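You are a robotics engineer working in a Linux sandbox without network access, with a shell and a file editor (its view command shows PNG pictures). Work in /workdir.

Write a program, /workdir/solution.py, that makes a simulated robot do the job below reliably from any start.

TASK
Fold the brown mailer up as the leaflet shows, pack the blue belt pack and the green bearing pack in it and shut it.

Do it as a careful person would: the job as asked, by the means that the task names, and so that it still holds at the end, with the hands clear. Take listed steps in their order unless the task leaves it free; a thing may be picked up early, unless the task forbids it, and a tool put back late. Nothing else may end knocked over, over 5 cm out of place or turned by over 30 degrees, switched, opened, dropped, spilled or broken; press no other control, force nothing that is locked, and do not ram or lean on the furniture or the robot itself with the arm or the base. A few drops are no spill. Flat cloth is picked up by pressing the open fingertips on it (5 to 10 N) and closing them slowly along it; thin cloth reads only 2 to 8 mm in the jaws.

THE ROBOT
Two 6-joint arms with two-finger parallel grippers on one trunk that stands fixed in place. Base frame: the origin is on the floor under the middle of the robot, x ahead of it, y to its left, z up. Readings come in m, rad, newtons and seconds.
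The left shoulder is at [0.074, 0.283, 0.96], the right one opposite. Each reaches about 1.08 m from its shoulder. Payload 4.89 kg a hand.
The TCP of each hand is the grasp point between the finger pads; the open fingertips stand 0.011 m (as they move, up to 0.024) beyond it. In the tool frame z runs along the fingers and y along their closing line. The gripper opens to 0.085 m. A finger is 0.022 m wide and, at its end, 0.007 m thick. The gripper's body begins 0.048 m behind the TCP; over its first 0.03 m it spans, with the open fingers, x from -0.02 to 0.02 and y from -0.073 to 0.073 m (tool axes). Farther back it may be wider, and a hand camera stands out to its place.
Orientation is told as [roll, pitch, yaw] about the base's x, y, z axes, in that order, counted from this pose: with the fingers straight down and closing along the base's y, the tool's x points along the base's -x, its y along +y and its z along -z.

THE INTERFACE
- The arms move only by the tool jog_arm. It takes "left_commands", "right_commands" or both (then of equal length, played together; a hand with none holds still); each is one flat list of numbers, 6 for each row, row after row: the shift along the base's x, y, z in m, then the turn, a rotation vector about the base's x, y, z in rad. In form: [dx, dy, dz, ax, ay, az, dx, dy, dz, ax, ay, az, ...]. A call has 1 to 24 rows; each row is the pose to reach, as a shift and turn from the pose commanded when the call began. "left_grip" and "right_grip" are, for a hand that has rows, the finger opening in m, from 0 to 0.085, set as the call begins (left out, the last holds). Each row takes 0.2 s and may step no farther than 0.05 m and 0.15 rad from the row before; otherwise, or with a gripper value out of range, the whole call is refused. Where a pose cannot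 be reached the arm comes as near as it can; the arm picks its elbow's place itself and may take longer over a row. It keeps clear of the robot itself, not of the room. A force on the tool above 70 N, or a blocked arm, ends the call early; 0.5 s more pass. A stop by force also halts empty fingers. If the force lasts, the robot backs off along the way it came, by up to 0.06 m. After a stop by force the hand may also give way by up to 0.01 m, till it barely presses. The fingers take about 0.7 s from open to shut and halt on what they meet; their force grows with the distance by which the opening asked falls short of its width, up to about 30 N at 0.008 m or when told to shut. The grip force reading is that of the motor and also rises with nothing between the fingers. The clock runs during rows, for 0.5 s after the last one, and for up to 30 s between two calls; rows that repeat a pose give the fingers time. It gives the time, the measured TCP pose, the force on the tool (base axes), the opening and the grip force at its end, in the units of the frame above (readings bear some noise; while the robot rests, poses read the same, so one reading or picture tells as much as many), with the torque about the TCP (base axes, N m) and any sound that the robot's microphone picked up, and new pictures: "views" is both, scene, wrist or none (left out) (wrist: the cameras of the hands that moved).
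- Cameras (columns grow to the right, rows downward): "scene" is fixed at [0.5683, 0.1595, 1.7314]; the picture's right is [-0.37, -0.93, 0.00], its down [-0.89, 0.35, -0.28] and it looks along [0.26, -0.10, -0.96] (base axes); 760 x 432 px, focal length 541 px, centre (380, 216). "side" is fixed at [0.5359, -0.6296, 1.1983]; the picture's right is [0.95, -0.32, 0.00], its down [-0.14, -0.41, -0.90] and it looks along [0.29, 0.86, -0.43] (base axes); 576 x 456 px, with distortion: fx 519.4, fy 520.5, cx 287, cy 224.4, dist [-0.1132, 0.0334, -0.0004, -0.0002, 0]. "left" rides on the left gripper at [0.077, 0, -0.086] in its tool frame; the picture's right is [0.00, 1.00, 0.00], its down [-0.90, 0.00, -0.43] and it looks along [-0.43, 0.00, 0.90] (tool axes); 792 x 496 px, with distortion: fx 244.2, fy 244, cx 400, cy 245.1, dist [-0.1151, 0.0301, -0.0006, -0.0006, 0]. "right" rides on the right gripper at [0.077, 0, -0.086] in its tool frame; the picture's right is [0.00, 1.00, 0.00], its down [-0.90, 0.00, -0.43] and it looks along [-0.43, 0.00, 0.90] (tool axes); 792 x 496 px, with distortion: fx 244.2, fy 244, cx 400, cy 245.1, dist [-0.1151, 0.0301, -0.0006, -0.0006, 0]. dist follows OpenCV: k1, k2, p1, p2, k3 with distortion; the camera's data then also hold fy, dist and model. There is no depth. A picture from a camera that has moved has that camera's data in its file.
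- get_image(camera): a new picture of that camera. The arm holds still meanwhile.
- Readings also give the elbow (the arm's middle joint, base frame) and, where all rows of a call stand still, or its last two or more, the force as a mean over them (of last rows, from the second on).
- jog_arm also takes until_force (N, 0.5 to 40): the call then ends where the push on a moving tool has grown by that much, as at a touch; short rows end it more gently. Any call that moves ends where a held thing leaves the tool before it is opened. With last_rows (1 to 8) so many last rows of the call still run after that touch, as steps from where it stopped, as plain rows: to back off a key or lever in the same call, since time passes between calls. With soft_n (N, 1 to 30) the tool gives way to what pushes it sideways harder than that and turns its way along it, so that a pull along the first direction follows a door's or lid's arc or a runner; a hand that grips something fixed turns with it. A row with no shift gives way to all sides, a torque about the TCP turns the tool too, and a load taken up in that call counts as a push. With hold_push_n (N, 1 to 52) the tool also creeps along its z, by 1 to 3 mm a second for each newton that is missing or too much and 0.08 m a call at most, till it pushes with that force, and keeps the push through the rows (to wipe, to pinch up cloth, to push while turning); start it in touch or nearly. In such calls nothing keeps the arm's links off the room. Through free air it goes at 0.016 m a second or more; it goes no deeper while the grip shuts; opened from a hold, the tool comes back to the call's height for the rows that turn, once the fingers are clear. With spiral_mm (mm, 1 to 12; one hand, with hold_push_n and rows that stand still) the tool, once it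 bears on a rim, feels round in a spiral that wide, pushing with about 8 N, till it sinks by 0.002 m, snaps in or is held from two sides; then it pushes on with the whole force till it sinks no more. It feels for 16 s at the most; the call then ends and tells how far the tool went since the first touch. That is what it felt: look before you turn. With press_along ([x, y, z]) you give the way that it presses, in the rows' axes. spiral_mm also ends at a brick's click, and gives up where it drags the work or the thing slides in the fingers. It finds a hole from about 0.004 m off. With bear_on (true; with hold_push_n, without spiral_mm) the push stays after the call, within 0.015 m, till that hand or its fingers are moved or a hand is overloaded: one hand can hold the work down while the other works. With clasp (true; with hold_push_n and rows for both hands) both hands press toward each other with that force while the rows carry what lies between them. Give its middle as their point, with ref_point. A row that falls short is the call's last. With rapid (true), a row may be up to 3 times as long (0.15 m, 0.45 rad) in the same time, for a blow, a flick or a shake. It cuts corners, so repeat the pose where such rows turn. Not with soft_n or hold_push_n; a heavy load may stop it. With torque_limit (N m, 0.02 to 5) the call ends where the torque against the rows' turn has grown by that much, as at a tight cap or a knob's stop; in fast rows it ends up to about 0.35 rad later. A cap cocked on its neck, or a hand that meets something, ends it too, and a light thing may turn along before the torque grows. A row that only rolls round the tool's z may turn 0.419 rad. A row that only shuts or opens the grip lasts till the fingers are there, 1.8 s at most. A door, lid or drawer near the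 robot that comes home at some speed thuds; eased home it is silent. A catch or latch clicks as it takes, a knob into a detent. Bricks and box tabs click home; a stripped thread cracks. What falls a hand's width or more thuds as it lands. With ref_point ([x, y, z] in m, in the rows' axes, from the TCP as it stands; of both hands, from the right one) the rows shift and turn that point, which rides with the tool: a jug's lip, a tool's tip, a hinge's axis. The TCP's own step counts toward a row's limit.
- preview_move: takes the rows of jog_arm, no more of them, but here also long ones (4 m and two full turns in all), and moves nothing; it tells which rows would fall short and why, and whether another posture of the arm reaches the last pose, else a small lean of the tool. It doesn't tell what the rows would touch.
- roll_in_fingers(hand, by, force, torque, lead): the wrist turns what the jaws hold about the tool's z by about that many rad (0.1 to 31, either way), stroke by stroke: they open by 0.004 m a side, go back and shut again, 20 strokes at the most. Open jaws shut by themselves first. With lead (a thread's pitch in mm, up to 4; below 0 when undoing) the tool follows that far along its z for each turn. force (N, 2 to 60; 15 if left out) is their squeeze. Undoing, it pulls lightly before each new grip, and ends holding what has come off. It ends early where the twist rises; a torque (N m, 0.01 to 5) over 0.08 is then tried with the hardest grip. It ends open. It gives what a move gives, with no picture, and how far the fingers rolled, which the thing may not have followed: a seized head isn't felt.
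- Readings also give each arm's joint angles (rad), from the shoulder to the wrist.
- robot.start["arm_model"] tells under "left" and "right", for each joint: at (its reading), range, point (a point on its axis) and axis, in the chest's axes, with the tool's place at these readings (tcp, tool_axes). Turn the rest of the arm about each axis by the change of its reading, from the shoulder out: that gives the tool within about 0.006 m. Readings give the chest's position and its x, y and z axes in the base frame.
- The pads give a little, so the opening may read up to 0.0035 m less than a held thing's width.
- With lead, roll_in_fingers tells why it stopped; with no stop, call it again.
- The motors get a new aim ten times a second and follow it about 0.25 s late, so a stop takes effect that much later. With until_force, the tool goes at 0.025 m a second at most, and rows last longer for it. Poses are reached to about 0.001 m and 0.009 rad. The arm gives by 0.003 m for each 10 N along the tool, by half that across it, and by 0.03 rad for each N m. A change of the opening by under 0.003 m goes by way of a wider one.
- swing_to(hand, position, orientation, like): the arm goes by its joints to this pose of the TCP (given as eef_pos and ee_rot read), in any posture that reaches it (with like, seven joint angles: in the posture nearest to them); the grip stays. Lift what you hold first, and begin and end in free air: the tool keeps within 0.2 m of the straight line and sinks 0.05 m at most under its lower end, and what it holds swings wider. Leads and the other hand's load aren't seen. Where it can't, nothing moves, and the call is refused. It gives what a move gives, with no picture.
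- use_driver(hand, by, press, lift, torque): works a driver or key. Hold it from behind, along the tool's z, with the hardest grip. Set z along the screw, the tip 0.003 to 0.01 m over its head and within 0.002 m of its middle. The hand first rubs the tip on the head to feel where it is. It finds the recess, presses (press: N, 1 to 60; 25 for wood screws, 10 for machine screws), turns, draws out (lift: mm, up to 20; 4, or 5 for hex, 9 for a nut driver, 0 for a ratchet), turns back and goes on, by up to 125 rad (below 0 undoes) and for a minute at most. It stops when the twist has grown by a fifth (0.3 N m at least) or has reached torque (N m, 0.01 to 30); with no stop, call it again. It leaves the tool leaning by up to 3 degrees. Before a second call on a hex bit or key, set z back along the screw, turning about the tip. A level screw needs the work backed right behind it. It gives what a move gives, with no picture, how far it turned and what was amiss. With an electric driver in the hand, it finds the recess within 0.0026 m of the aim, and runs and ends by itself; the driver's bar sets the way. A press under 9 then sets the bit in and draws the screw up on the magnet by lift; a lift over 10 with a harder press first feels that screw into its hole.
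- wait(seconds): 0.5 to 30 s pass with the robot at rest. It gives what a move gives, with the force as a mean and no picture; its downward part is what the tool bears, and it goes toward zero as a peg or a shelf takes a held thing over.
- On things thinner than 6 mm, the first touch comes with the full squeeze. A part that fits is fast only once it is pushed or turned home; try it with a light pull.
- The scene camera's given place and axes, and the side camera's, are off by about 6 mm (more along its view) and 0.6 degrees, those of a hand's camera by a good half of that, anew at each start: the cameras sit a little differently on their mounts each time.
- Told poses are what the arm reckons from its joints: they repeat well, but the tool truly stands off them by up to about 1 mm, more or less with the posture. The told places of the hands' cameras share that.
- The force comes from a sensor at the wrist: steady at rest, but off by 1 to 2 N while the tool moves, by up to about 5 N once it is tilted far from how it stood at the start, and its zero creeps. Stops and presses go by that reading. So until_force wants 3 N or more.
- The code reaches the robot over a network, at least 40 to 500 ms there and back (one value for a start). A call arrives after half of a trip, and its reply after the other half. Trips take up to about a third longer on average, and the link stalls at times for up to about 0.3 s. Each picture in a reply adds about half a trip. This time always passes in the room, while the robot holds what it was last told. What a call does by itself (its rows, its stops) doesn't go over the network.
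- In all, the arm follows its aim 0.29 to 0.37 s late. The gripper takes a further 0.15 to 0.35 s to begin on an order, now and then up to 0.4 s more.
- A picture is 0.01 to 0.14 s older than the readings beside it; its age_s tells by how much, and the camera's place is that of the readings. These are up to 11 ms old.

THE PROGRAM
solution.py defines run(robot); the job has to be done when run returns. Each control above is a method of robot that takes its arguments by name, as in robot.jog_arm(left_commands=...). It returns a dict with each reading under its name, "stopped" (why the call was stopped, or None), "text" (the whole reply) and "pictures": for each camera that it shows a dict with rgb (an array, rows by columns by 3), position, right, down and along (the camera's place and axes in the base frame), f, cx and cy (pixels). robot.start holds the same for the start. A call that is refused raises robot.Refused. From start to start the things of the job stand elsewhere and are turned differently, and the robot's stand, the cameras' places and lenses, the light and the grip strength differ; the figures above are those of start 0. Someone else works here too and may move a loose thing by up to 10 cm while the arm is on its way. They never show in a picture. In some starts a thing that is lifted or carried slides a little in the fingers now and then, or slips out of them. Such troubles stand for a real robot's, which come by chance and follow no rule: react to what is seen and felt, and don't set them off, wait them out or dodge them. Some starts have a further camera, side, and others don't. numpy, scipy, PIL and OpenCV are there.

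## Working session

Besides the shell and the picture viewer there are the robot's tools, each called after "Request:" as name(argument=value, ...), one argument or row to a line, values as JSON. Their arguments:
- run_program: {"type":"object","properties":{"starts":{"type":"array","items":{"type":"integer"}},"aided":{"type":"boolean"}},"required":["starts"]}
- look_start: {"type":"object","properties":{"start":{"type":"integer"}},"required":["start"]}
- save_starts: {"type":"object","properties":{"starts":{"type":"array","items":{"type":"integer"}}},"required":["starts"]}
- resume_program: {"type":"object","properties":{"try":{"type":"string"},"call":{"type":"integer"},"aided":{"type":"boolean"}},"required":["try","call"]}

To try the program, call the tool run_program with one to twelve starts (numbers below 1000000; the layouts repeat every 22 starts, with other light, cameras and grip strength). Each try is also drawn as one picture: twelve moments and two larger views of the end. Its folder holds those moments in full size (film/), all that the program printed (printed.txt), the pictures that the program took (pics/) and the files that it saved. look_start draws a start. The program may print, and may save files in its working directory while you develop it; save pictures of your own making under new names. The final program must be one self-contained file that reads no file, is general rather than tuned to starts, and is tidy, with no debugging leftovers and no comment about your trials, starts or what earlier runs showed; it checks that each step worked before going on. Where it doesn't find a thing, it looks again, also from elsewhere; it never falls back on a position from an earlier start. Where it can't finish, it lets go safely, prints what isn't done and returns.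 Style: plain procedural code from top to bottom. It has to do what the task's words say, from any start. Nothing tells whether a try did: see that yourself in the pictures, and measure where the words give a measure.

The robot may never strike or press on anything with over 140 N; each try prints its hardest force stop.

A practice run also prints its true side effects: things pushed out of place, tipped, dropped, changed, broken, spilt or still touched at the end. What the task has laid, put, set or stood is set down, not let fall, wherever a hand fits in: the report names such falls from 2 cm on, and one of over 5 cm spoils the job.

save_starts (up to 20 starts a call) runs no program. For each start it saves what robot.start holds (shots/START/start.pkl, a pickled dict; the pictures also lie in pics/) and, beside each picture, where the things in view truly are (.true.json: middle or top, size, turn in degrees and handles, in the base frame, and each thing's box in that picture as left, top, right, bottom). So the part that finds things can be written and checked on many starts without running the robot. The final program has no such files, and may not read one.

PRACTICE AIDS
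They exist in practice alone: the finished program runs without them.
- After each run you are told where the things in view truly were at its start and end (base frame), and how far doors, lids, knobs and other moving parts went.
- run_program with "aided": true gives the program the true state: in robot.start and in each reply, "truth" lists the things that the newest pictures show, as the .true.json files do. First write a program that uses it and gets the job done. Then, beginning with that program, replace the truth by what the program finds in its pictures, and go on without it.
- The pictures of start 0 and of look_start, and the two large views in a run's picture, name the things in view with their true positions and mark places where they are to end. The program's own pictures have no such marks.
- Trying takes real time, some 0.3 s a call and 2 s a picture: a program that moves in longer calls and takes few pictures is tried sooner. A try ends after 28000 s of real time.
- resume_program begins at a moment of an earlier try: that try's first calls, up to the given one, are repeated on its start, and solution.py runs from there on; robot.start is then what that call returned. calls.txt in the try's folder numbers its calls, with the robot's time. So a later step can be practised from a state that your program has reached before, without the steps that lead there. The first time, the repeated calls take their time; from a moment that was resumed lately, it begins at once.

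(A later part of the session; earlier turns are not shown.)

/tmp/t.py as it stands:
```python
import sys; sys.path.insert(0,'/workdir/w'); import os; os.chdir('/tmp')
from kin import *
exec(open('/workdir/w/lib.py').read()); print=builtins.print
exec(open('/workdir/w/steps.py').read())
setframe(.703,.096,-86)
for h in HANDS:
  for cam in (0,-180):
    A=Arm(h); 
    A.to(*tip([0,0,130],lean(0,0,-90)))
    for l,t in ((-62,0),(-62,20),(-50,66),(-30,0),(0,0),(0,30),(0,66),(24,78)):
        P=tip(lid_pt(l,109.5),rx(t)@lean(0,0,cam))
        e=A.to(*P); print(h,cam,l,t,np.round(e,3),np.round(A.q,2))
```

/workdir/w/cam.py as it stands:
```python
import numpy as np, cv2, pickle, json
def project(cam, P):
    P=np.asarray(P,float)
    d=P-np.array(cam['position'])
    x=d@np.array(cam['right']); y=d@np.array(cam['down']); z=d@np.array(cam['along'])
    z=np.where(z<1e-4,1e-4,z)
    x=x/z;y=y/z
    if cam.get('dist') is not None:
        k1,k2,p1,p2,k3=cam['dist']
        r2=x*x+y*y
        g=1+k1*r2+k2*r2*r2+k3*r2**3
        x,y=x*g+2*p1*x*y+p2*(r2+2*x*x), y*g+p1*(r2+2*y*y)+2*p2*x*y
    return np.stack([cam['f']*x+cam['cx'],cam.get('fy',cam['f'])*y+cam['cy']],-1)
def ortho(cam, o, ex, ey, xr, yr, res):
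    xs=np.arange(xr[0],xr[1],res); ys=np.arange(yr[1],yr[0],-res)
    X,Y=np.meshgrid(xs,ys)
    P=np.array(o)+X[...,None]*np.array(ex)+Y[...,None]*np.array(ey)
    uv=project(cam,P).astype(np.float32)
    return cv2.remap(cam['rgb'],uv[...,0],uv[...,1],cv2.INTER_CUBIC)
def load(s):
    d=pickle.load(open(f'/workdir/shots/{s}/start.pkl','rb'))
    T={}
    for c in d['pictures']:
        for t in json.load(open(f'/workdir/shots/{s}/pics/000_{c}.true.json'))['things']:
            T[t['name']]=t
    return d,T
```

```bash
cd /workdir && cat n/a_base.py n/b_see.py
```

```text
"""Fold a roll-end mailer, pack two packs in it and shut it.

Lengths are in mm and angles in degrees. Most places are given in the mailer's
frame: origin on the table under the middle of its base, x to the right as seen
from its front, y toward the lid, z up.
"""
import cv2
import numpy as np
from scipy.spatial.transform import Rotation

HANDS = ('left', 'right')
SIDE = {'left': -1, 'right': 1}
OTHER = {'left': 'right', 'right': 'left'}
TABLE = 740.0    # a first guess at the table's height, which is then measured
INSET = 32.0     # the middle of the base lies this far behind the table's edge while it is folded
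DOWN = np.diag([-1.0, 1.0, -1.0])

S = {}


class GiveUp(Exception):
    """A step did not work and cannot be made good."""


# ---------------------------------------------------------------- geometry

def vec(*a):
    return np.array(a, float)


def unit(v):
    v = np.asarray(v, float)
    return v / np.linalg.norm(v)


def sin(a):
    return np.sin(np.radians(a))


def cos(a):
    return np.cos(np.radians(a))


def turn(rotvec):
    return cv2.Rodrigues(np.radians(np.asarray(rotvec, float)))[0]


def rx(a):
    return turn([a, 0, 0])


def ry(a):
    return turn([0, a, 0])


def rz(a):
    return turn([0, 0, a])


def rotvec_of(R):
    return Rotation.from_matrix(R).as_rotvec(degrees=True)


def wrap(a, period=360):
    return (a + period / 2) % period - period / 2


# ---------------------------------------------------------------- the mailer's shape

def rectangle(x0, x1, y0, y1):
    return [(x0, y0), (x1, y0), (x1, y1), (x0, y1)]


def make_panels():
    """Name -> (parent, a point of its crease, way it runs from there, outline on the flat blank)."""
    notch = [(10 * cos(a), -114.5 + 10 * sin(a)) for a in range(180, -1, -30)]
    ear = [(0, 2.5), (47, 2.5), (51, 6), (51, 41), (27, 54), (0, 56)]
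    wing = [(0, 2.5), (23, 12), (38, 30), (48, 50), (48, 83), (0, 102)]
    flap = [(77, 224), (77, 255), (74, 265.5), (66.5, 273), (56.5, 275.5)]
    panels = {
        'base': (None, None, None, rectangle(-93.3, 93.3, -56.5, 56.5)),
        'front': ('base', (0, -56.5), (0, -1), [(90, -114.5), (90, -56.5), (-90, -56.5), (-90, -114.5)] + notch),
        'back': ('base', (0, 56.5), (0, 1), rectangle(-90, 90, 56.5, 114.5)),
        'lid': ('back', (0, 114.5), (0, 1), rectangle(-82, 82, 114.5, 224)),
        'flap': ('lid', (0, 224), (0, 1), flap + [(-x, y) for x, y in flap[::-1]]),
    }
    for h, s in SIDE.items():
        for wall, e in (('front', -1), ('back', 1)):
            outline = [(s * (90 + r), e * (56.5 + d)) for r, d in ear]
            panels[f'{h} {wall} ear'] = (wall, (s * 90, 0), (s, 0), outline)
        panels[h + ' outer'] = ('base', (s * 93.3, 0), (s, 0), rectangle(s * 93.3, s * 151.3, -57, 57))
        panels[h + ' top'] = (h + ' outer', (s * 151.3, 0), (s, 0), rectangle(s * 151.3, s * 158.1, -55, 55))
        panels[h + ' inner'] = (h + ' top', (s * 158.1, 0), (s, 0), rectangle(s * 158.1, s * 213.3, -52.5, 52.5))
        panels[h + ' wing'] = ('lid', (s * 82, 0), (s, 0), [(s * (82 + d), 114.5 + t) for d, t in wing])
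    return panels


def make_rim(panels):
    """Points along the outlines: panel number, place, direction along the edge, direction out of the panel."""
    rows = []
    for i, (_, _, _, outline) in enumerate(panels.values()):
        a = np.array(outline, float)
        b = np.roll(a, -1, 0)
        sense = np.sign((a[:, 0] * b[:, 1] - a[:, 1] * b[:, 0]).sum())
        for p, q in zip(a, b):
            n = int(np.linalg.norm(q - p) / 4)
            t = unit(q - p)
            for k in range(n):
                rows.append([i, *(p + (q - p) * (k + 0.5) / n), 1.5, *t, 0, sense * t[1], -sense * t[0], 0])
    rows = np.array(rows)
    return rows[:, 0].astype(int), rows[:, 1:4], rows[:, 4:7], rows[:, 7:10]


PANELS = make_panels()
RIM = make_rim(PANELS)
CARD = (0.18, 0.29)


def flat_mailer(x, y, yaw):
    return {**dict.fromkeys(PANELS, 0.0), 'x': x, 'y': y, 'yaw': yaw, 'z': TABLE, 'roll': 0.0, 'pitch': 0.0}


def place_panels(q):
    """Turn and shift of each panel from the flat blank into the base frame."""
    placed = {}
    for name, (parent, point, way, _) in PANELS.items():
        if parent is None:
            placed[name] = rz(q['yaw']) @ ry(q['roll']) @ rx(q['pitch']), vec(q['x'], q['y'], q['z'])
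        else:
            R, t = placed[parent]
            fold = turn(q[name] * vec(way[1], -way[0], 0))
            c = vec(*point, 1.5)
            placed[name] = R @ fold, t + R @ (c - fold @ c)
    return np.array([p[0] for p in placed.values()]), np.array([p[1] for p in placed.values()])


# ---------------------------------------------------------------- pictures

def make_shot(name, picture):
    """A picture with its camera and the colour measures that the searches use."""
    rgb = cv2.GaussianBlur(picture['rgb'].astype(np.float32), (0, 0), 0.7)
    light = np.percentile(rgb[::4, ::4].max(2), 95)
    logs = np.log(rgb + 0.04 * light)
    dist = picture.get('dist')
    return {
        'name': name, 'rgb': rgb, 'bright': rgb.max(2) / light,
        'red': logs[..., 0] - logs[..., 1], 'yellow': logs[..., 1] - logs[..., 2],
        'position': 1000 * vec(*picture['position']),
        'axes': np.array([picture['right'], picture['down'], picture['along']], float).T,
        'focal': vec(picture['f'], picture.get('fy') or picture['f']),
        'centre': vec(picture['cx'], picture['cy']),
        'dist': np.zeros(5) if dist is None else vec(*dist),
    }


def mount(shot, q):
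    """The camera's place and axes, corrected for the way it sits on its mount."""
    e = vec(*(q.get((shot['name'], i), 0.0) for i in range(6)))
    return shot['position'] + shot['axes'] @ e[:3], shot['axes'] @ turn(e[3:])


def project(shot, q, points):
    """Pixels of points in the base frame, and whether each lies well before the lens."""
    position, axes = mount(shot, q)
    c = (points - position) @ axes
    depth = np.maximum(c[..., 2], 0.3 * np.linalg.norm(c[..., :2], axis=-1) + 1)
    x, y = c[..., 0] / depth, c[..., 1] / depth
    k1, k2, p1, p2, k3 = shot['dist']
    r2 = x * x + y * y
    g = 1 + r2 * (k1 + r2 * (k2 + r2 * k3))
    u = x * g + 2 * p1 * x * y + p2 * (r2 + 2 * x * x)
    v = y * g + p1 * (r2 + 2 * y * y) + 2 * p2 * x * y
    return np.stack([u, v], -1) * shot['focal'] + shot['centre'], depth == c[..., 2]


def sample(image, pixels, outside=np.nan):
    grid = pixels.astype(np.float32)
    flat = grid.ndim == 2
    out = cv2.remap(image, grid[None] if flat else grid, None, cv2.INTER_LINEAR, borderValue=(outside,) * 3)
    return out[0] if flat else out


def table_grid(x0, x1, y0, y1, step, z):
    x, y = np.meshgrid(np.arange(x0, x1, step), np.arange(y0, y1, step))
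    return np.stack([x, y, np.full_like(x, z)], -1)


def from_above(shot, q, grid, key):
    pixels, ahead = project(shot, q, grid)
    pixels[~ahead] = -9
    return sample(shot[key], pixels)


def silhouette(shot, q):
    """Mask of the mailer in a picture, at twice the picture's size."""
    rows, cols = shot['red'].shape
    mask = np.zeros((2 * rows, 2 * cols), np.uint8)
    R, t = place_panels(q)
    for i, (_, _, _, outline) in enumerate(PANELS.values()):
        a = np.array(outline, float)
        ring = (a[:, None] + (np.roll(a, -1, 0) - a)[:, None] * np.arange(8)[:, None] / 8).reshape(-1, 2)
        for z in (0, 1.5, 3):
            pixels = project(shot, q, np.c_[ring, np.full(len(ring), z)] @ R[i].T + t[i])[0]
            cv2.fillPoly(mask, [np.round(16 * (2 * pixels + 0.5)).astype(np.int32)], 255, shift=4)
    return mask


def learn_card(shot, q):
    """Note the card's colour in this camera, from where the mailer is known to lie."""
    inside = cv2.erode(silhouette(shot, q)[::2, ::2], np.ones((7, 7))) > 0
    inside &= shot['bright'] > 0.35
    if inside.sum() < 500:
        return False
    S['card', shot['name']] = np.median(shot['red'][inside]), np.median(shot['yellow'][inside])
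    return True


def cardness(shot):
    """About 1 on card, 0 on the room behind it, not a number where it is too dark to tell."""
    if 'card' not in shot:
        red0, yellow0 = S['card', shot['name']]
        red, yellow = shot['red'] - red0, shot['yellow'] - yellow0
        off_hue = np.maximum(np.abs(0.85 * red - 0.53 * yellow) - 0.09, 0)
        card = np.clip(1 + (red + yellow) / 0.42, 0, 1) - off_hue / 0.12
        card[(shot['bright'] < 0.27) & (card < 0.5)] = np.nan
        shot['card'] = np.clip(card, 0, 1).astype(np.float32)
    return shot['card']


def match_outline(shot, q, reach):
    """Pair points of the mailer's expected outline with the nearest edge of card in the picture."""
    panel, flat, along, out = RIM
    R, t = place_panels(q)
    R, t = R[panel], t[panel]
    points = np.einsum('nij,nj->ni', R, flat) + t
    pixels, ahead = project(shot, q, points)
    step = lambda d: project(shot, q, points + np.einsum('nij,nj->ni', R, d))[0] - pixels
    tangent = step(along)
    length = np.linalg.norm(tangent, axis=1) + 1e-9
    normal = tangent[:, ::-1] * [1, -1] / length[:, None]
    normal *= np.where((normal * step(out)).sum(1) < 0, -1, 1)[:, None]
    face = step(np.tile(vec(0, 0, 1.5), (len(flat), 1)))
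    sign = np.where((normal * face).sum(1) < 0, -1, 1)[:, None]
    flat, pixels = flat + sign * vec(0, 0, 1.5), pixels + sign * face
    mask = silhouette(shot, q)
    free = lambda d: sample(mask, 2 * (pixels + d * normal) + 0.5, 255) < 64
    keep = ahead & free(1.5) & free(3.5) & (length > 0.2)
    panel, flat, pixels, normal, length = panel[keep], flat[keep], pixels[keep], normal[keep], length[keep]
    if not keep.any():
        return None
    offsets = np.arange(-reach - 4, reach + 5.0)
    profile = sample(cardness(shot), pixels[:, None] + offsets[:, None] * normal[:, None])
    n = len(offsets) - 7
    window = np.stack([profile[:, i:i + n] for i in range(8)])
    inner, outer = window[:2].mean(0), window[6:].mean(0)
    edge = (window[3] >= 0.5) & (window[4] < 0.5) & (inner > 0.6) & (outer < 0.4) & (inner - outer > 0.45)
    place = offsets[:n] + 1.5 + np.clip((window[2:6] - outer) / np.maximum(inner - outer, 0.1), 0, 1).sum(0)
    edge &= np.isfinite(place)
    best = np.where(edge, np.abs(place), np.inf).argmin(1)
    rows = np.arange(len(best))
    found = edge[rows, best]
    visible = np.isfinite(profile[:, reach:reach + 9]).all(1)
    goal = (pixels * normal).sum(1) + place[rows, best]
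    return {'panel': panel[found], 'flat': flat[found], 'normal': normal[found], 'goal': goal[found],
            'weight': np.minimum(length[found], 1), 'visible': visible.sum()}


def misfit(matches, q):
    R, t = place_panels(q)
    out = []
    for shot, m in matches:
        points = np.einsum('nij,nj->ni', R[m['panel']], m['flat']) + t[m['panel']]
        out.append((project(shot, q, points)[0] * m['normal']).sum(1) - m['goal'])
    return np.concatenate(out)


def fit_mailer(shots, guess, slack, reaches=(30, 22, 16, 10, 6, 4, 3)):
    """Fit the values named in slack to the outlines in the shots.

    Gives the new values, the share of the outline that agrees, and the doubt left in each value.
    """
    q = dict(guess)
    names = list(slack)
    firmness = 1 / vec(*slack.values()) ** 2
    for reach in reaches:
        matches = [(shot, match_outline(shot, q, reach)) for shot in shots]
        matches = [(shot, m) for shot, m in matches if m and len(m['goal'])]
        if not matches:
            return dict(guess), 0.0, dict(slack)
        error = misfit(matches, q)
        slope = np.stack([(misfit(matches, {**q, k: q.get(k, 0.0) + 0.05}) - error) / 0.05 for k in names], 1)
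        drift = vec(*(q.get(k, 0.0) - guess.get(k, 0.0) for k in names))
        weights = np.concatenate([m['weight'] for _, m in matches]) / 4
        change = np.zeros(len(names))
        for scale in (reach / 2, reach / 3, reach / 4, reach / 4):
            w = weights / (1 + ((error + slope @ change) / scale) ** 2) ** 2 / max(1, scale)
            normal = slope.T @ (slope * w[:, None]) + np.diag(firmness)
            change = -np.linalg.solve(normal, slope.T @ (w * error) + firmness * drift)
        for k, d in zip(names, change):
            q[k] = q.get(k, 0.0) + d
    agree = (np.abs(error + slope @ change) < 2).sum() / max(sum(m['visible'] for _, m in matches), 30)
    return q, agree, dict(zip(names, np.sqrt(np.diag(np.linalg.inv(normal)))))


def stands_out(shots, q, name):
    """Whether a panel that should be folded in is seen beyond the rest of the mailer, nearly flat."""
    grown = lambda mask, n: cv2.dilate(mask, np.ones((n, n))) > 0
    for angle in range(-60, 31, 15):
        inside, around = [], []
        for shot in shots:
            rest, whole = (silhouette(shot, {**q, name: a})[::2, ::2] for a in (q[name], angle))
            beyond = ~grown(rest, 7) & np.isfinite(cardness(shot))
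            inside += list(cardness(shot)[beyond & (whole > 0)])
            around += list(cardness(shot)[beyond & grown(whole, 21) & (whole == 0)])
        if min(len(inside), len(around)) > 200 and np.mean(inside) - np.mean(around) > 0.62:
            return True
    return False


def spot_blank(shot):
    """Rough place of the flat blank: the best match of its shape with what is brown."""
    step, half = 5.0, 64
    grid = table_grid(-100, 1400, -900, 1000, step, TABLE + 3)
    red, yellow = (np.nan_to_num(from_above(shot, {}, grid, k)) for k in ('red', 'yellow'))
    brown = np.clip(np.minimum(1.6 * red, yellow), -0.2, 0.5).astype(np.float32)
    best = (-1, None)
    for yaw in range(-180, 180, 5):
        shape = np.zeros((2 * half + 1,) * 2, np.uint8)
        for _, _, _, outline in PANELS.values():
            corners = np.array(outline, float) @ rz(yaw)[:2, :2].T / step + half
            cv2.fillPoly(shape, [np.round(corners).astype(np.int32)], 1)
        margin = cv2.dilate(shape, np.ones((13, 13))) - shape
        inside = shape - cv2.erode(shape, np.ones((13, 13)))
        pattern = (inside / inside.sum() - margin / margin.sum()).astype(np.float32)
        _, score, _, (i, j) = cv2.minMaxLoc(cv2.matchTemplate(brown, pattern, cv2.TM_CCORR))
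        if score > best[0]:
            best = (score, flat_mailer(*grid[j + half, i + half, :2], yaw))
    return best[1] if best[0] > 0.12 else None


def find_edge(shots, q):
    """The table's edge before the flat blank: the yaw that faces it squarely, and a point on it."""
    grid = table_grid(-420, 420, -340, 160, 2.0, 0.0) @ rz(q['yaw']).T + vec(q['x'], q['y'], q['z'])
    points = []
    for shot in shots:
        pixels, ahead = project(shot, q, grid)
        pixels[~ahead] = -9
        blank = sample(cv2.dilate(silhouette(shot, q), np.ones((13, 13))), 2 * pixels, 0) > 0
        tint = cv2.blur(shot['red'] + shot['yellow'], (3, 3))
        tint, bright = sample(tint, pixels), sample(shot['bright'], pixels)
        beside = (cv2.dilate(blank.astype(np.uint8), np.ones((31, 31))) > 0) & ~blank & (bright > 0.3)
        if beside.sum() < 200:
            continue
        grey = np.percentile(tint[beside], 35)
        table = (tint < grey + 0.14) & (bright > 0.3) & ~blank
        beyond = (tint >= grey + 0.14) & (bright > 0.12) & ~blank
        rim = table[4:-4] & table[6:-2] & table[8:] & ~table[3:-5] & beyond[2:-6] & beyond[:-8]
        points.append((grid[4:-4] + grid[3:-5])[rim][:, :2] / 2)
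    points = np.concatenate(points or [np.zeros((0, 2))])
    if len(points) < 60:
        return None
    best = (0, None, None)
    for yaw in q['yaw'] + np.arange(-50, 50, 0.5):
        depth = points @ vec(-sin(yaw), cos(yaw))
        votes = np.convolve(np.bincount(((depth - depth.min()) / 2).astype(int)), [1, 1, 1], 'same')
        if votes.max() > best[0]:
            best = (votes.max(), yaw, np.abs(depth - depth.min() - 2 * votes.argmax() - 1) < 4)
    votes, yaw, on_line = best
    middle = points[on_line].mean(0)
    _, spread, axes = np.linalg.svd(points[on_line] - middle, full_matrices=False)
    if votes < 60 or spread[0] / np.sqrt(votes) < 50:
        return None
    return yaw + wrap(np.degrees(np.arctan2(axes[0, 1], axes[0, 0])) - yaw, 180), middle


PACKS = {'blue': (110, 45), 'green': (75, 40)}
PACK_HEIGHT = 16


def pack_pattern(name, yaw, step):
    """Weights that pick out a pack's coloured band and its white half against their surroundings."""
    length, width = PACKS[name]
    n = int(np.hypot(length + 70, width + 70) / 2 / step) + 1
    x, y = np.meshgrid(*[np.arange(-n, n + 1) * step] * 2)
    u, v = x * cos(yaw) + y * sin(yaw), y * cos(yaw) - x * sin(yaw)
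    box = lambda a, v0, v1: np.clip(np.minimum(a - abs(u), np.minimum(v - v0, v1 - v)) / step + 0.5, 0, 1)
    grown = lambda d: box(length / 2 + d, -width / 2 - d, width / 2 + d)
    mean = lambda a: a / a.sum()
    band, white = box(length / 2, 1.5, width / 2), box(length / 2, -width / 2, 1.5)
    colour = mean(band) - mean(grown(9) - band) - 2 * mean(grown(35) - grown(18))
    light = mean(white) - mean(box(length / 2 + 9, -width / 2 - 9, 1.5) - white)
    return colour.astype(np.float32), light.astype(np.float32)


def match_pack(shot, q, name, grid, yaws):
    """Best match of a pack's top in a grid of points: score, place, yaw."""
    step = grid[0, 1, 0] - grid[0, 0, 0]
    red, yellow, bright = (from_above(shot, q, grid, k) for k in ('red', 'yellow', 'bright'))
    red0, yellow0 = S.get(('card', shot['name']), CARD)
    red, yellow = np.nan_to_num(red - red0 + CARD[0]), np.nan_to_num(yellow - yellow0 + CARD[1])
    tint = -(red + yellow) if name == 'blue' else 2 * np.minimum(-red, yellow)
    tint = np.clip(tint - 0.15, 0, 0.55).astype(np.float32)
    pale = (np.log(np.fmax(bright, 0.3)) - np.abs(red) - np.abs(yellow)).astype(np.float32)
    best = (0.0, None, None)
    for yaw in yaws:
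        colour, light = pack_pattern(name, yaw, step)
        a = cv2.filter2D(tint, -1, colour, borderType=cv2.BORDER_REPLICATE)
        b = cv2.filter2D(pale, -1, light, borderType=cv2.BORDER_REPLICATE)
        score = np.sqrt(np.maximum(a, 0) * np.clip(b if step > 3 else 0.4 * b + 0.25, 0, 0.6))
        j, i = np.unravel_index(score.argmax(), score.shape)
        if score[j, i] > best[0]:
            best = (score[j, i], grid[j, i], yaw)
    return best


def find_pack(shots, q, name, middle, span):
    """Place and yaw of a pack that lies within span of a point, by the shots that agree best; or None."""
    around = lambda p, r, step: table_grid(p[0] - r, p[0] + r, p[1] - r, p[1] + r, step, q['z'] + PACK_HEIGHT + 1)
    found = []
    for shot in shots:
        score, place, yaw = match_pack(shot, q, name, around(middle, span, 4.0), range(0, 360, 12))
        if score > 0.08:
            found.append(match_pack(shot, q, name, around(place, 100, 2.0), yaw + np.arange(-9, 10, 3))
                         + (shot['name'] in HANDS,))
    found = [f for f in found if f[0] > 0.16]
    if not found:
        return None
    groups = [[g for g in found if np.linalg.norm(g[1] - f[1]) < 30] for f in found]
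    group = max(groups, key=lambda g: sum(f[0] ** 2 for f in g))
    return max(group, key=lambda f: (f[3], f[0]))[:3]
```

```bash
cd /workdir && cat n/c_move.py n/z_dev.py n/t.py
```

```text
# ---------------------------------------------------------------- hands

def frame():
    """Axes and origin of the mailer's frame."""
    q = S['mailer']
    return rz(q['yaw']), vec(q['x'], q['y'], q['z'])


def to_base(point):
    M, origin = frame()
    return origin + M @ vec(*point)


def to_mailer(point):
    M, origin = frame()
    return M.T @ (point - origin)


def on_panel(name, point):
    """Where a point of the flat blank is now, in the mailer's frame."""
    turns, shifts = place_panels(S['mailer'])
    i = list(PANELS).index(name)
    return to_mailer(turns[i] @ vec(*point) + shifts[i])


def lean(tilt=0, toward=0, camera=-90):
    """A hand that leans toward one azimuth (0 right, -90 front), with its camera at another."""
    return turn(tilt * vec(-sin(toward), cos(toward), 0)) @ rz(camera - 180) @ DOWN


def outward(h):
    return 90 - 90 * SIDE[h]


def tip_depth(opening):
    """How far the fingertips stand beyond the TCP."""
    return np.sqrt(57.5 ** 2 - (opening / 2 - 5.5) ** 2) - 33


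def tip(point, R, opening=0, offset=(0, 0, 0)):
    """The pose that puts the middle of the fingertips, or a point offset from it, at a point of the mailer."""
    R = frame()[0] @ R
    return to_base(point) - R @ (vec(0, 0, tip_depth(opening)) + offset), R


def measured(h):
    reply = S['reply']
    return 1000 * vec(*reply[h + '_eef_pos']), Rotation.from_euler('xyz', reply[h + '_ee_rot']).as_matrix() @ DOWN


def opening_of(h):
    return 1000 * S['reply'][h + '_grip_width']


def tip_of(h):
    p, R = measured(h)
    return to_mailer(p + R[:, 2] * tip_depth(min(85, opening_of(h))))


def shifted(pose, by):
    return pose[0] + frame()[0] @ vec(*by), pose[1]


def here(h, by=(0, 0, 0)):
    return shifted(S['aim'][h], by)


def between(a, b, t):
    return a[0] + t * (b[0] - a[0]), turn(t * rotvec_of(b[1] @ a[1].T)) @ a[1]


def rows_along(paths, step, pause):
    """Cut the hands' paths into rows of equal number."""
    rows = {h: [S['aim'][h]] for h in paths}
    for i in range(max(map(len, paths.values()))):
        legs = {h: (rows[h][-1], path[min(i, len(path) - 1)]) for h, path in paths.items()}
        count = max(max(np.linalg.norm(b[0] - a[0]) / step, np.linalg.norm(rotvec_of(b[1] @ a[1].T)) / 8)
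                    for a, b in legs.values())
        count = max(1, int(np.ceil(count - 1e-6)))
        for h, (a, b) in legs.items():
            rows[h] += [between(a, b, k / count) for k in range(1, count + 1)]
    return {h: r[1:] + r[-1:] * pause for h, r in rows.items()}


def stopping_point(h, poses):
    """The aim at which a move along these poses was stopped, and the row in which that lies."""
    p = measured(h)[0]
    spots = []
    for a, b in zip(poses, poses[1:]):
        d = b[0] - a[0]
        spots.append(between(a, b, np.clip((p - a[0]) @ d / max(d @ d, 1e-9), 0, 1)))
    i = int(np.argmin([np.linalg.norm(spot[0] - p) for spot in spots]))
    return (spots[i] if np.linalg.norm(spots[i][0] - p) < 3 else measured(h)), i


def move(paths, grips=None, step=40, pause=1, carrying=False, **options):
    """Move the hands along their paths. False if a touch, or the loss of what is carried, ended it."""
    rows = rows_along({h: p if isinstance(p, list) else [p] for h, p in paths.items()}, step, pause)
    grips = {h + '_grip': float(w) / 1000 for h, w in (grips or {}).items() if w is not None}
    while any(rows.values()):
        commands = {}
        for h in rows:
            p0, R0 = S['aim'][h]
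            commands[h + '_commands'] = [float(v) for p, R in rows[h][:24]
                                         for v in np.r_[(p - p0) / 1000, np.radians(rotvec_of(R @ R0.T))]]
        reply = S['reply'] = S['robot'].jog_arm(**commands, **grips, **options)
        S['clicks'] += reply['text'].count('click')
        stopped, grips, done = reply['stopped'] or '', {}, 24
        for h in rows:
            if stopped:
                S['aim'][h], done = stopping_point(h, [S['aim'][h]] + rows[h][:24])
            else:
                S['aim'][h] = rows[h][:24][-1]
            if 'the measured one' in stopped and 'until_force' not in options or 'out of reach' in reply['text']:
                S['aim'][h] = measured(h)
        if 'passed its limit' in stopped:
            raise GiveUp('a hand ran into something')
        if 'out of reach' in reply['text']:
            raise GiveUp('a pose was out of reach')
        if 'left the tool' in stopped and not carrying:
            rows = rows_along({h: r[done:] for h, r in rows.items()}, step, 0)
        elif stopped:
            return False
        else:
            rows = {h: r[24:] for h, r in rows.items()}
    return True


def go(h, path, grip=None, **options):
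    return move({h: path}, {h: grip}, **options)


def both(path_of, grip=None, **options):
    return move({h: path_of(h) for h in HANDS}, dict.fromkeys(HANDS, grip), **options)


def set_grip(h, grip):
    go(h, here(h), grip, pause=3)


def press(h, force, grip=None, pause=5):
    """Press straight down with this force, and keep it up until the hand is next moved."""
    go(h, here(h), grip, pause=pause, hold_push_n=force, bear_on=True, press_along=[0, 0, -1])
    S['aim'][h] = measured(h)


def bear_down(h, force):
    """Lower the hand onto what is just under it and hold that down."""
    if go(h, here(h, (0, 0, -25)), until_force=4, pause=0):
        raise GiveUp('nothing was under the hand that should hold the mailer')
    press(h, force)


def ease_off(h, grip=None, by=(0, 0, 16)):
    """Take a pressing hand off its work, and note where it then truly is."""
    go(h, here(h, by), grip)
    S['aim'][h] = measured(h)


def home(h):
    return tip((SIDE[h] * 200, 0, 135), lean())


def reach_to_spare(h, pose):
    """By how much the arm could still stretch in this pose."""
    p, R = pose
    wrist = p - 242 * R[:, 2] - vec(60, -420 * SIDE[h], 960)
    out = np.sqrt(max(wrist[0] ** 2 + wrist[1] ** 2 - 134 ** 2, 1))
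    bearing = np.degrees(np.arctan2(wrist[1], wrist[0]) - SIDE[h] * np.arctan2(134, out))
    ahead, aside = vec(cos(bearing), sin(bearing), 0), vec(-sin(bearing), cos(bearing), 0)
    link = unit(np.cross(R[:, 2], aside))
    return 817 - np.linalg.norm(out * ahead + vec(0, 0, wrist[2]) - 100 * link * np.sign(link @ ahead))


def clearance(pose, opening):
    """Least distance between a hand in this pose and the edges of the mailer's panels."""
    p, R = pose
    turns, shifts = place_panels(S['mailer'])
    points = (np.einsum('nij,nj->ni', turns[RIM[0]], RIM[1]) + shifts[RIM[0]] - p) @ R
    points[:, 2] -= tip_depth(opening)
    half = opening / 2
    parts = [((0, 0, -18), (11, half + 10, 18)), ((0, 0, -48), (20, half / 2 + 36, 12)),
             ((0, 0, -80), (20, half / 7 + 62, 20)), ((0, 0, -200), (42, 48, 100)), ((72, 0, -112), (26, 24, 24))]
    return min(np.linalg.norm(np.maximum(np.abs(points - middle) - size, 0), axis=1).min() for middle, size in parts)


# ---------------------------------------------------------------- looking

def take(*cameras):
    return [make_shot(c, S['robot'].get_image(camera=c)['pictures'][c]) for c in cameras]


def usual_slack(q):
    slack = {'x': 6, 'y': 6, 'yaw': 3}
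    for name in list(PANELS)[1:]:
        slack[name] = 1 if abs(q[name]) < 4 else 2 if name.endswith(('top', 'inner')) else 6
    return slack


def look(*hands, **expected):
    """Find the mailer again from these hands. True if the folds named have come to the angles expected."""
    shots = S['shots'] = take(*(hands or HANDS))
    before = S['mailer']
    after = {**before, **{name.replace('_', ' '): angle for name, angle in expected.items()}}
    q, agree, _ = fit_mailer(shots, after, usual_slack(after))
    changed = True
    if expected and agree < 0.9:
        old, old_agree, _ = fit_mailer(shots, before, usual_slack(before))
        if old_agree > agree + 0.05 and max(abs(old[k] - after[k]) for k in PANELS) > 20:
            q, agree, changed = old, old_agree, False
    if agree < 0.6:
        q, agree = max([(q, agree), search_around(shots, after)], key=lambda f: f[1])
    if agree < 0.4:
        raise GiveUp('the mailer is not to be seen as it should be')
    S['mailer'], S['agree'] = q, agree
    return changed


def search_around(shots, guess):
    """Fit a mailer that may have been moved by a hand's width."""
    fits = []
    for dx in range(-90, 91, 45):
        for dy in range(-90, 91, 45):
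            start = {**guess, 'x': guess['x'] + dx, 'y': guess['y'] + dy}
            fits.append(fit_mailer(shots, start, {'x': 40, 'y': 40, 'yaw': 15}, (45, 30, 18, 10, 6))[:2])
    q = max(fits, key=lambda f: f[1])[0]
    return fit_mailer(shots, q, usual_slack(q))[:2]


def fold(change, cameras, what, **expected):
    """Make a fold and see that it is there; make it once more if it is not."""
    for _ in range(2):
        change()
        if look(*cameras, **expected):
            return
    raise GiveUp(what + ' would not fold')


# ======== DEV LAYER ========
import inspect as _insp, pickle as _pk, time as _tm, base64 as _b64
_L=open('log.txt','w'); _D=[]; _T={}; _N=[0]
_NM={'front wall':'front','back wall':'back','lid':'lid','tuck flap':'flap'}
for _h in HANDS: _NM.update({_h+' outer wall':_h+' outer',_h+' wall top':_h+' top',_h+' inner wall':_h+' inner',_h+' front ear':_h+' front ear',_h+' back ear':_h+' back ear',_h+' lid wing':_h+' wing'})
_SH={v:(''.join(w[0] for w in v.split()) if ' ' in v else v) for v in _NM.values()}
def _log(*a): print(*a,file=_L); _L.flush()
_SKIP={'move','go','both','<lambda>','jog_arm','get_image','take','<listcomp>','set_grip','_w','fold','_look','_where','_fp'}
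def _where():
    f=[x for x in _insp.stack(0)[1:] if x.function not in _SKIP]
    return f[0].function if f[0].function not in('press','bear_down','ease_off') else f[0].function[:4]+'/'+[x.function for x in f if x.function not in('press','bear_down','ease_off')][0]
def _truth(r):
    T={t['name']:t for t in r.get('truth') or []}; _T.update(T); return T
def _tq(T):
    if 'brown mailer' not in T: return None
    m=T['brown mailer']; a=m['yaw']; A=[(0,0)]; B=[m['centre'][:2]]
    for k,p in {'left outer wall':(-93.3,0),'right outer wall':(93.3,0),'front wall':(0,-56.5),'back wall':(0,56.5)}.items():
        if 'brown mailer '+k in T: A.append(p); B.append(T['brown mailer '+k]['pivot'][:2])
    A=vec(*A); B=1000*vec(*B)
    if len(A)>2:
        a0=A-A.mean(0); b0=B-B.mean(0); a=float(np.clip(np.degrees(np.arctan2((a0[:,0]*b0[:,1]-a0[:,1]*b0[:,0]).sum(),(a0*b0).sum())),a-.5,a+.5))
    return (B-A@rz(a)[:2,:2].T).mean(0),a,m['tilt']
def _tline(T,est=False):
    s=''; t=_tq(T)
    if t and 'mailer' in S: s+='off(%.1f %.1f %.1f t%d)'%(*to_mailer(vec(*t[0],740))[:2],wrap(t[1]-S['mailer']['yaw']),t[2])
    for k,v in _NM.items():
        if 'brown mailer '+k in T:
            a=T['brown mailer '+k]['now']; e=S['mailer'][v] if est else a
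            if abs(e-a)>5 or v in('front','back') or abs(a)>3 and not (80<a<95 and (v.endswith(('ear','outer')) or est)): s+=' %s=%.0f'%(_SH[v],a)+('(%.0f)'%e if abs(e-a)>2.5 else '')
    return s
class _Proxy:
    def __init__(s,r): s.r=r; s.start=r.start; s.Refused=r.Refused; s.seen={}
    def get_image(s,camera,quiet=False):
        r=s.r.get_image(camera=camera); _N[0]+=1; s.seen.update(_truth(r)); p=r['pictures'][camera]
        cv2.imwrite('d%03d_%s.png'%(_N[0],camera),p['rgb'][...,::-1])
        _D.append(dict(n=_N[0],c=camera,cam={k:v for k,v in p.items() if k!='rgb'},truth=r.get('truth'),where=_where(),est=S.get('mailer')))
        _pk.dump(_D,open('data.pkl','wb')); return r
    def jog_arm(s,**k):
        r=s.r.jog_arm(**k); _N[0]+=1; old=S['reply']; S['reply']=r; w=_where(); s.seen={}
        t='#%d %.0fs %s'%(_N[0],r['time_s'],w); hs=[h for h in HANDS if h+'_commands' in k]
        for h in hs: t+=' %s(%.1f %.1f %.1f) F(%.0f %.0f %.0f) w%.1f'%(h[0].upper(),*tip_of(h),*(frame()[0].T@vec(*r[h+'_force'])),opening_of(h)) if 'mailer' in S else ''
        x=[l for l in r['text'].split('\n') if not l.startswith(('left_','right_','time_s','chest','stops so far','left joints','right joints'))]
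        t+=' '+' | '.join('TOUCH' if 'by as much as was asked' in l else l[:150] for l in x)
        if w in WATCH and _AID:
            s.get_image(hs[0]); t+='  >#%d '%_N[0]+_tline(s.seen)
        _log(t); return r
_look0=look
def _look(*a,**k):
    try: ok=_look0(*a,**k)
    finally: _D[-1]['fit']=S['mailer']
    _log('   LOOK #%d %s ok=%d a=%.2f (%.0f %.0f %.1f)'%(_N[0],_where(),ok,S['agree'],S['mailer']['x'],S['mailer']['y'],S['mailer']['yaw']),_tline(S['robot'].seen,True) if _AID else ' '.join('%s=%.0f'%(_SH[k],S['mailer'][k]) for k in _SH if abs(S['mailer'][k])>4 and (' ' not in k or not 80<S['mailer'][k]<96))); return ok
look=_look
_fp0=find_pack
def _fp(shots,q,name,*a):
    f=_fp0(shots,q,name,*a); t=[v for k,v in _T.items() if k.startswith(name+' b')]
    _log('   PACK',name,len(shots),f and '%.2f (%.0f %.0f) %.0f'%(f[0],*to_mailer(f[1])[:2],wrap(f[2]-S['mailer']['yaw'],180)),t and 'true (%.0f %.0f %.0f) %.0f'%(*to_mailer(1000*vec(*t[0]['centre'])),wrap(t[0]['yaw']-S['mailer']['yaw'],180))); return f
find_pack=_fp
_cg0=choose_grip
def choose_grip(name):
    g=_cg0(name); _log('   GRIP',g and list(g.values())); return g
_STEPS=[l.strip()[:-2] for l in _insp.getsource(run).split('\n') if l.startswith(' '*8) and l.strip().endswith('()') and 'let_go' not in l] if 0 else STEPNAMES
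def _wrapstep(name):
    f=globals()[name]
    def _w():
        global RESUME
        if RESUME:
            if RESUME[0]!=name: return
            S.update(_pk.loads(_b64.b64decode(RESUME[2]))); _N[0]=RESUME[1]; RESUME=None
        st=_b64.b64encode(_pk.dumps({k:v for k,v in S.items() if k not in('robot','shots','survey','reply')}|{'reply':{k:v for k,v in S['reply'].items() if k not in('pictures','truth')}})).decode()
        open('states.txt','a').write('%s %d %s\n'%(name,_N[0],st)); _log('== %s call %d'%(name,_N[0]),'edge %.1f %.1f'%overhang() if 'edge' in S else '')
        if name==STOP: raise SystemExit
        f()
    globals()[name]=_w
for _n in _STEPS: _wrapstep(_n)
_run0=run; _lg0=let_go
def let_go():
    import sys; _log('GIVE UP',repr(sys.exc_info()[1]))
    for c in('scene','left','right'): S['robot'].get_image(c)
    _log(_tline(S['robot'].seen)); _lg0()
def run(robot):
    global _AID
    _AID='truth' in robot.start or RESUME is not None and AIDED
    try: _run0(_Proxy(robot))
    except SystemExit: pass
    except Exception:
        import traceback; _log(traceback.format_exc())
    _log('END cpu %.0f'%_tm.process_time())
import sys,pickle,json,time,glob
sys.path.insert(0,'/workdir/w')
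exec(open('/workdir/n/a_base.py').read()); exec(open('/workdir/n/b_see.py').read())
import cam as C
np.set_printoptions(precision=2,suppress=True,linewidth=200)
NAMES={'front wall':'front','back wall':'back','lid':'lid','tuck flap':'flap'}
for h in HANDS:
    NAMES.update({h+' outer wall':h+' outer',h+' wall top':h+' top',h+' inner wall':h+' inner',h+' front ear':h+' front ear',h+' back ear':h+' back ear',h+' lid wing':h+' wing'})
def overlay(shot,q,reach=3):
    im=np.clip(shot['rgb'][...,::-1]*(200/np.percentile(shot['rgb'],95)),0,255).astype(np.uint8).copy()
    q={**q,**shot.get('fixed',{})}
    m=silhouette(shot,q)[::2,::2]; im[(m-cv2.erode(m,np.ones((2,2))))>0]=(255,0,0)
    mm=match_outline(shot,q,reach)
    if mm:
        R,t=place_panels(q); P=np.einsum('nij,nj->ni',R[mm['panel']],mm['flat'])+t[mm['panel']]; px=project(shot,q,P)[0]
        px=px+mm['normal']*(mm['goal']-(px*mm['normal']).sum(1))[:,None]
        for p in px: cv2.circle(im,(int(round(p[0])),int(round(p[1]))),1,(0,0,255),-1)
    return im
def mos(ims,n=2,sz=None):
    sz=sz or (ims[0].shape[1],ims[0].shape[0]); ims=[cv2.resize(i,sz) for i in ims]
    while len(ims)%n: ims.append(ims[0]*0)
    cv2.imwrite('/tmp/m.png',np.vstack([np.hstack(ims[i:i+n]) for i in range(0,len(ims),n)]))
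def truth_q(q,tr):
    q=dict(q); T={t['name']:t for t in tr}
    for k,v in NAMES.items():
        if 'brown mailer '+k in T: q[v]=T['brown mailer '+k]['now']
    if 'brown mailer' in T:
        m=T['brown mailer']; a=m['yaw']; A=[(0,0)]; B=[m['centre'][:2]]
        for k,p in {'left outer wall':(-93.3,0),'right outer wall':(93.3,0),'front wall':(0,-56.5),'back wall':(0,56.5)}.items():
            if 'brown mailer '+k in T: A.append(p); B.append(T['brown mailer '+k]['pivot'][:2])
        A=vec(*A); B=1000*vec(*B)
        if len(A)>2:
            a0=A-A.mean(0); b0=B-B.mean(0); a=float(np.clip(np.degrees(np.arctan2((a0[:,0]*b0[:,1]-a0[:,1]*b0[:,0]).sum(),(a0*b0).sum())),a-.5,a+.5))
        q['x'],q['y']=(B-A@rz(a)[:2,:2].T).mean(0); q['yaw']=a
    return q
def load_run(r):
    D=pickle.load(open('/workdir/runs/%s/data.pkl'%r,'rb')); q=flat_mailer(0,0,0)
    for d in D:
        q=truth_q(q,d['truth'] or []); d['q']=q
        d['shot']=lambda d=d: make_shot(d['c'],{**d['cam'],'rgb':cv2.imread('/workdir/runs/%s/d%03d_%s.png'%(r,d['n'],d['c']))[...,::-1]})
    return D
CAM={(h,i):(3 if i<3 else 0.35) for h in HANDS for i in range(6)}
```

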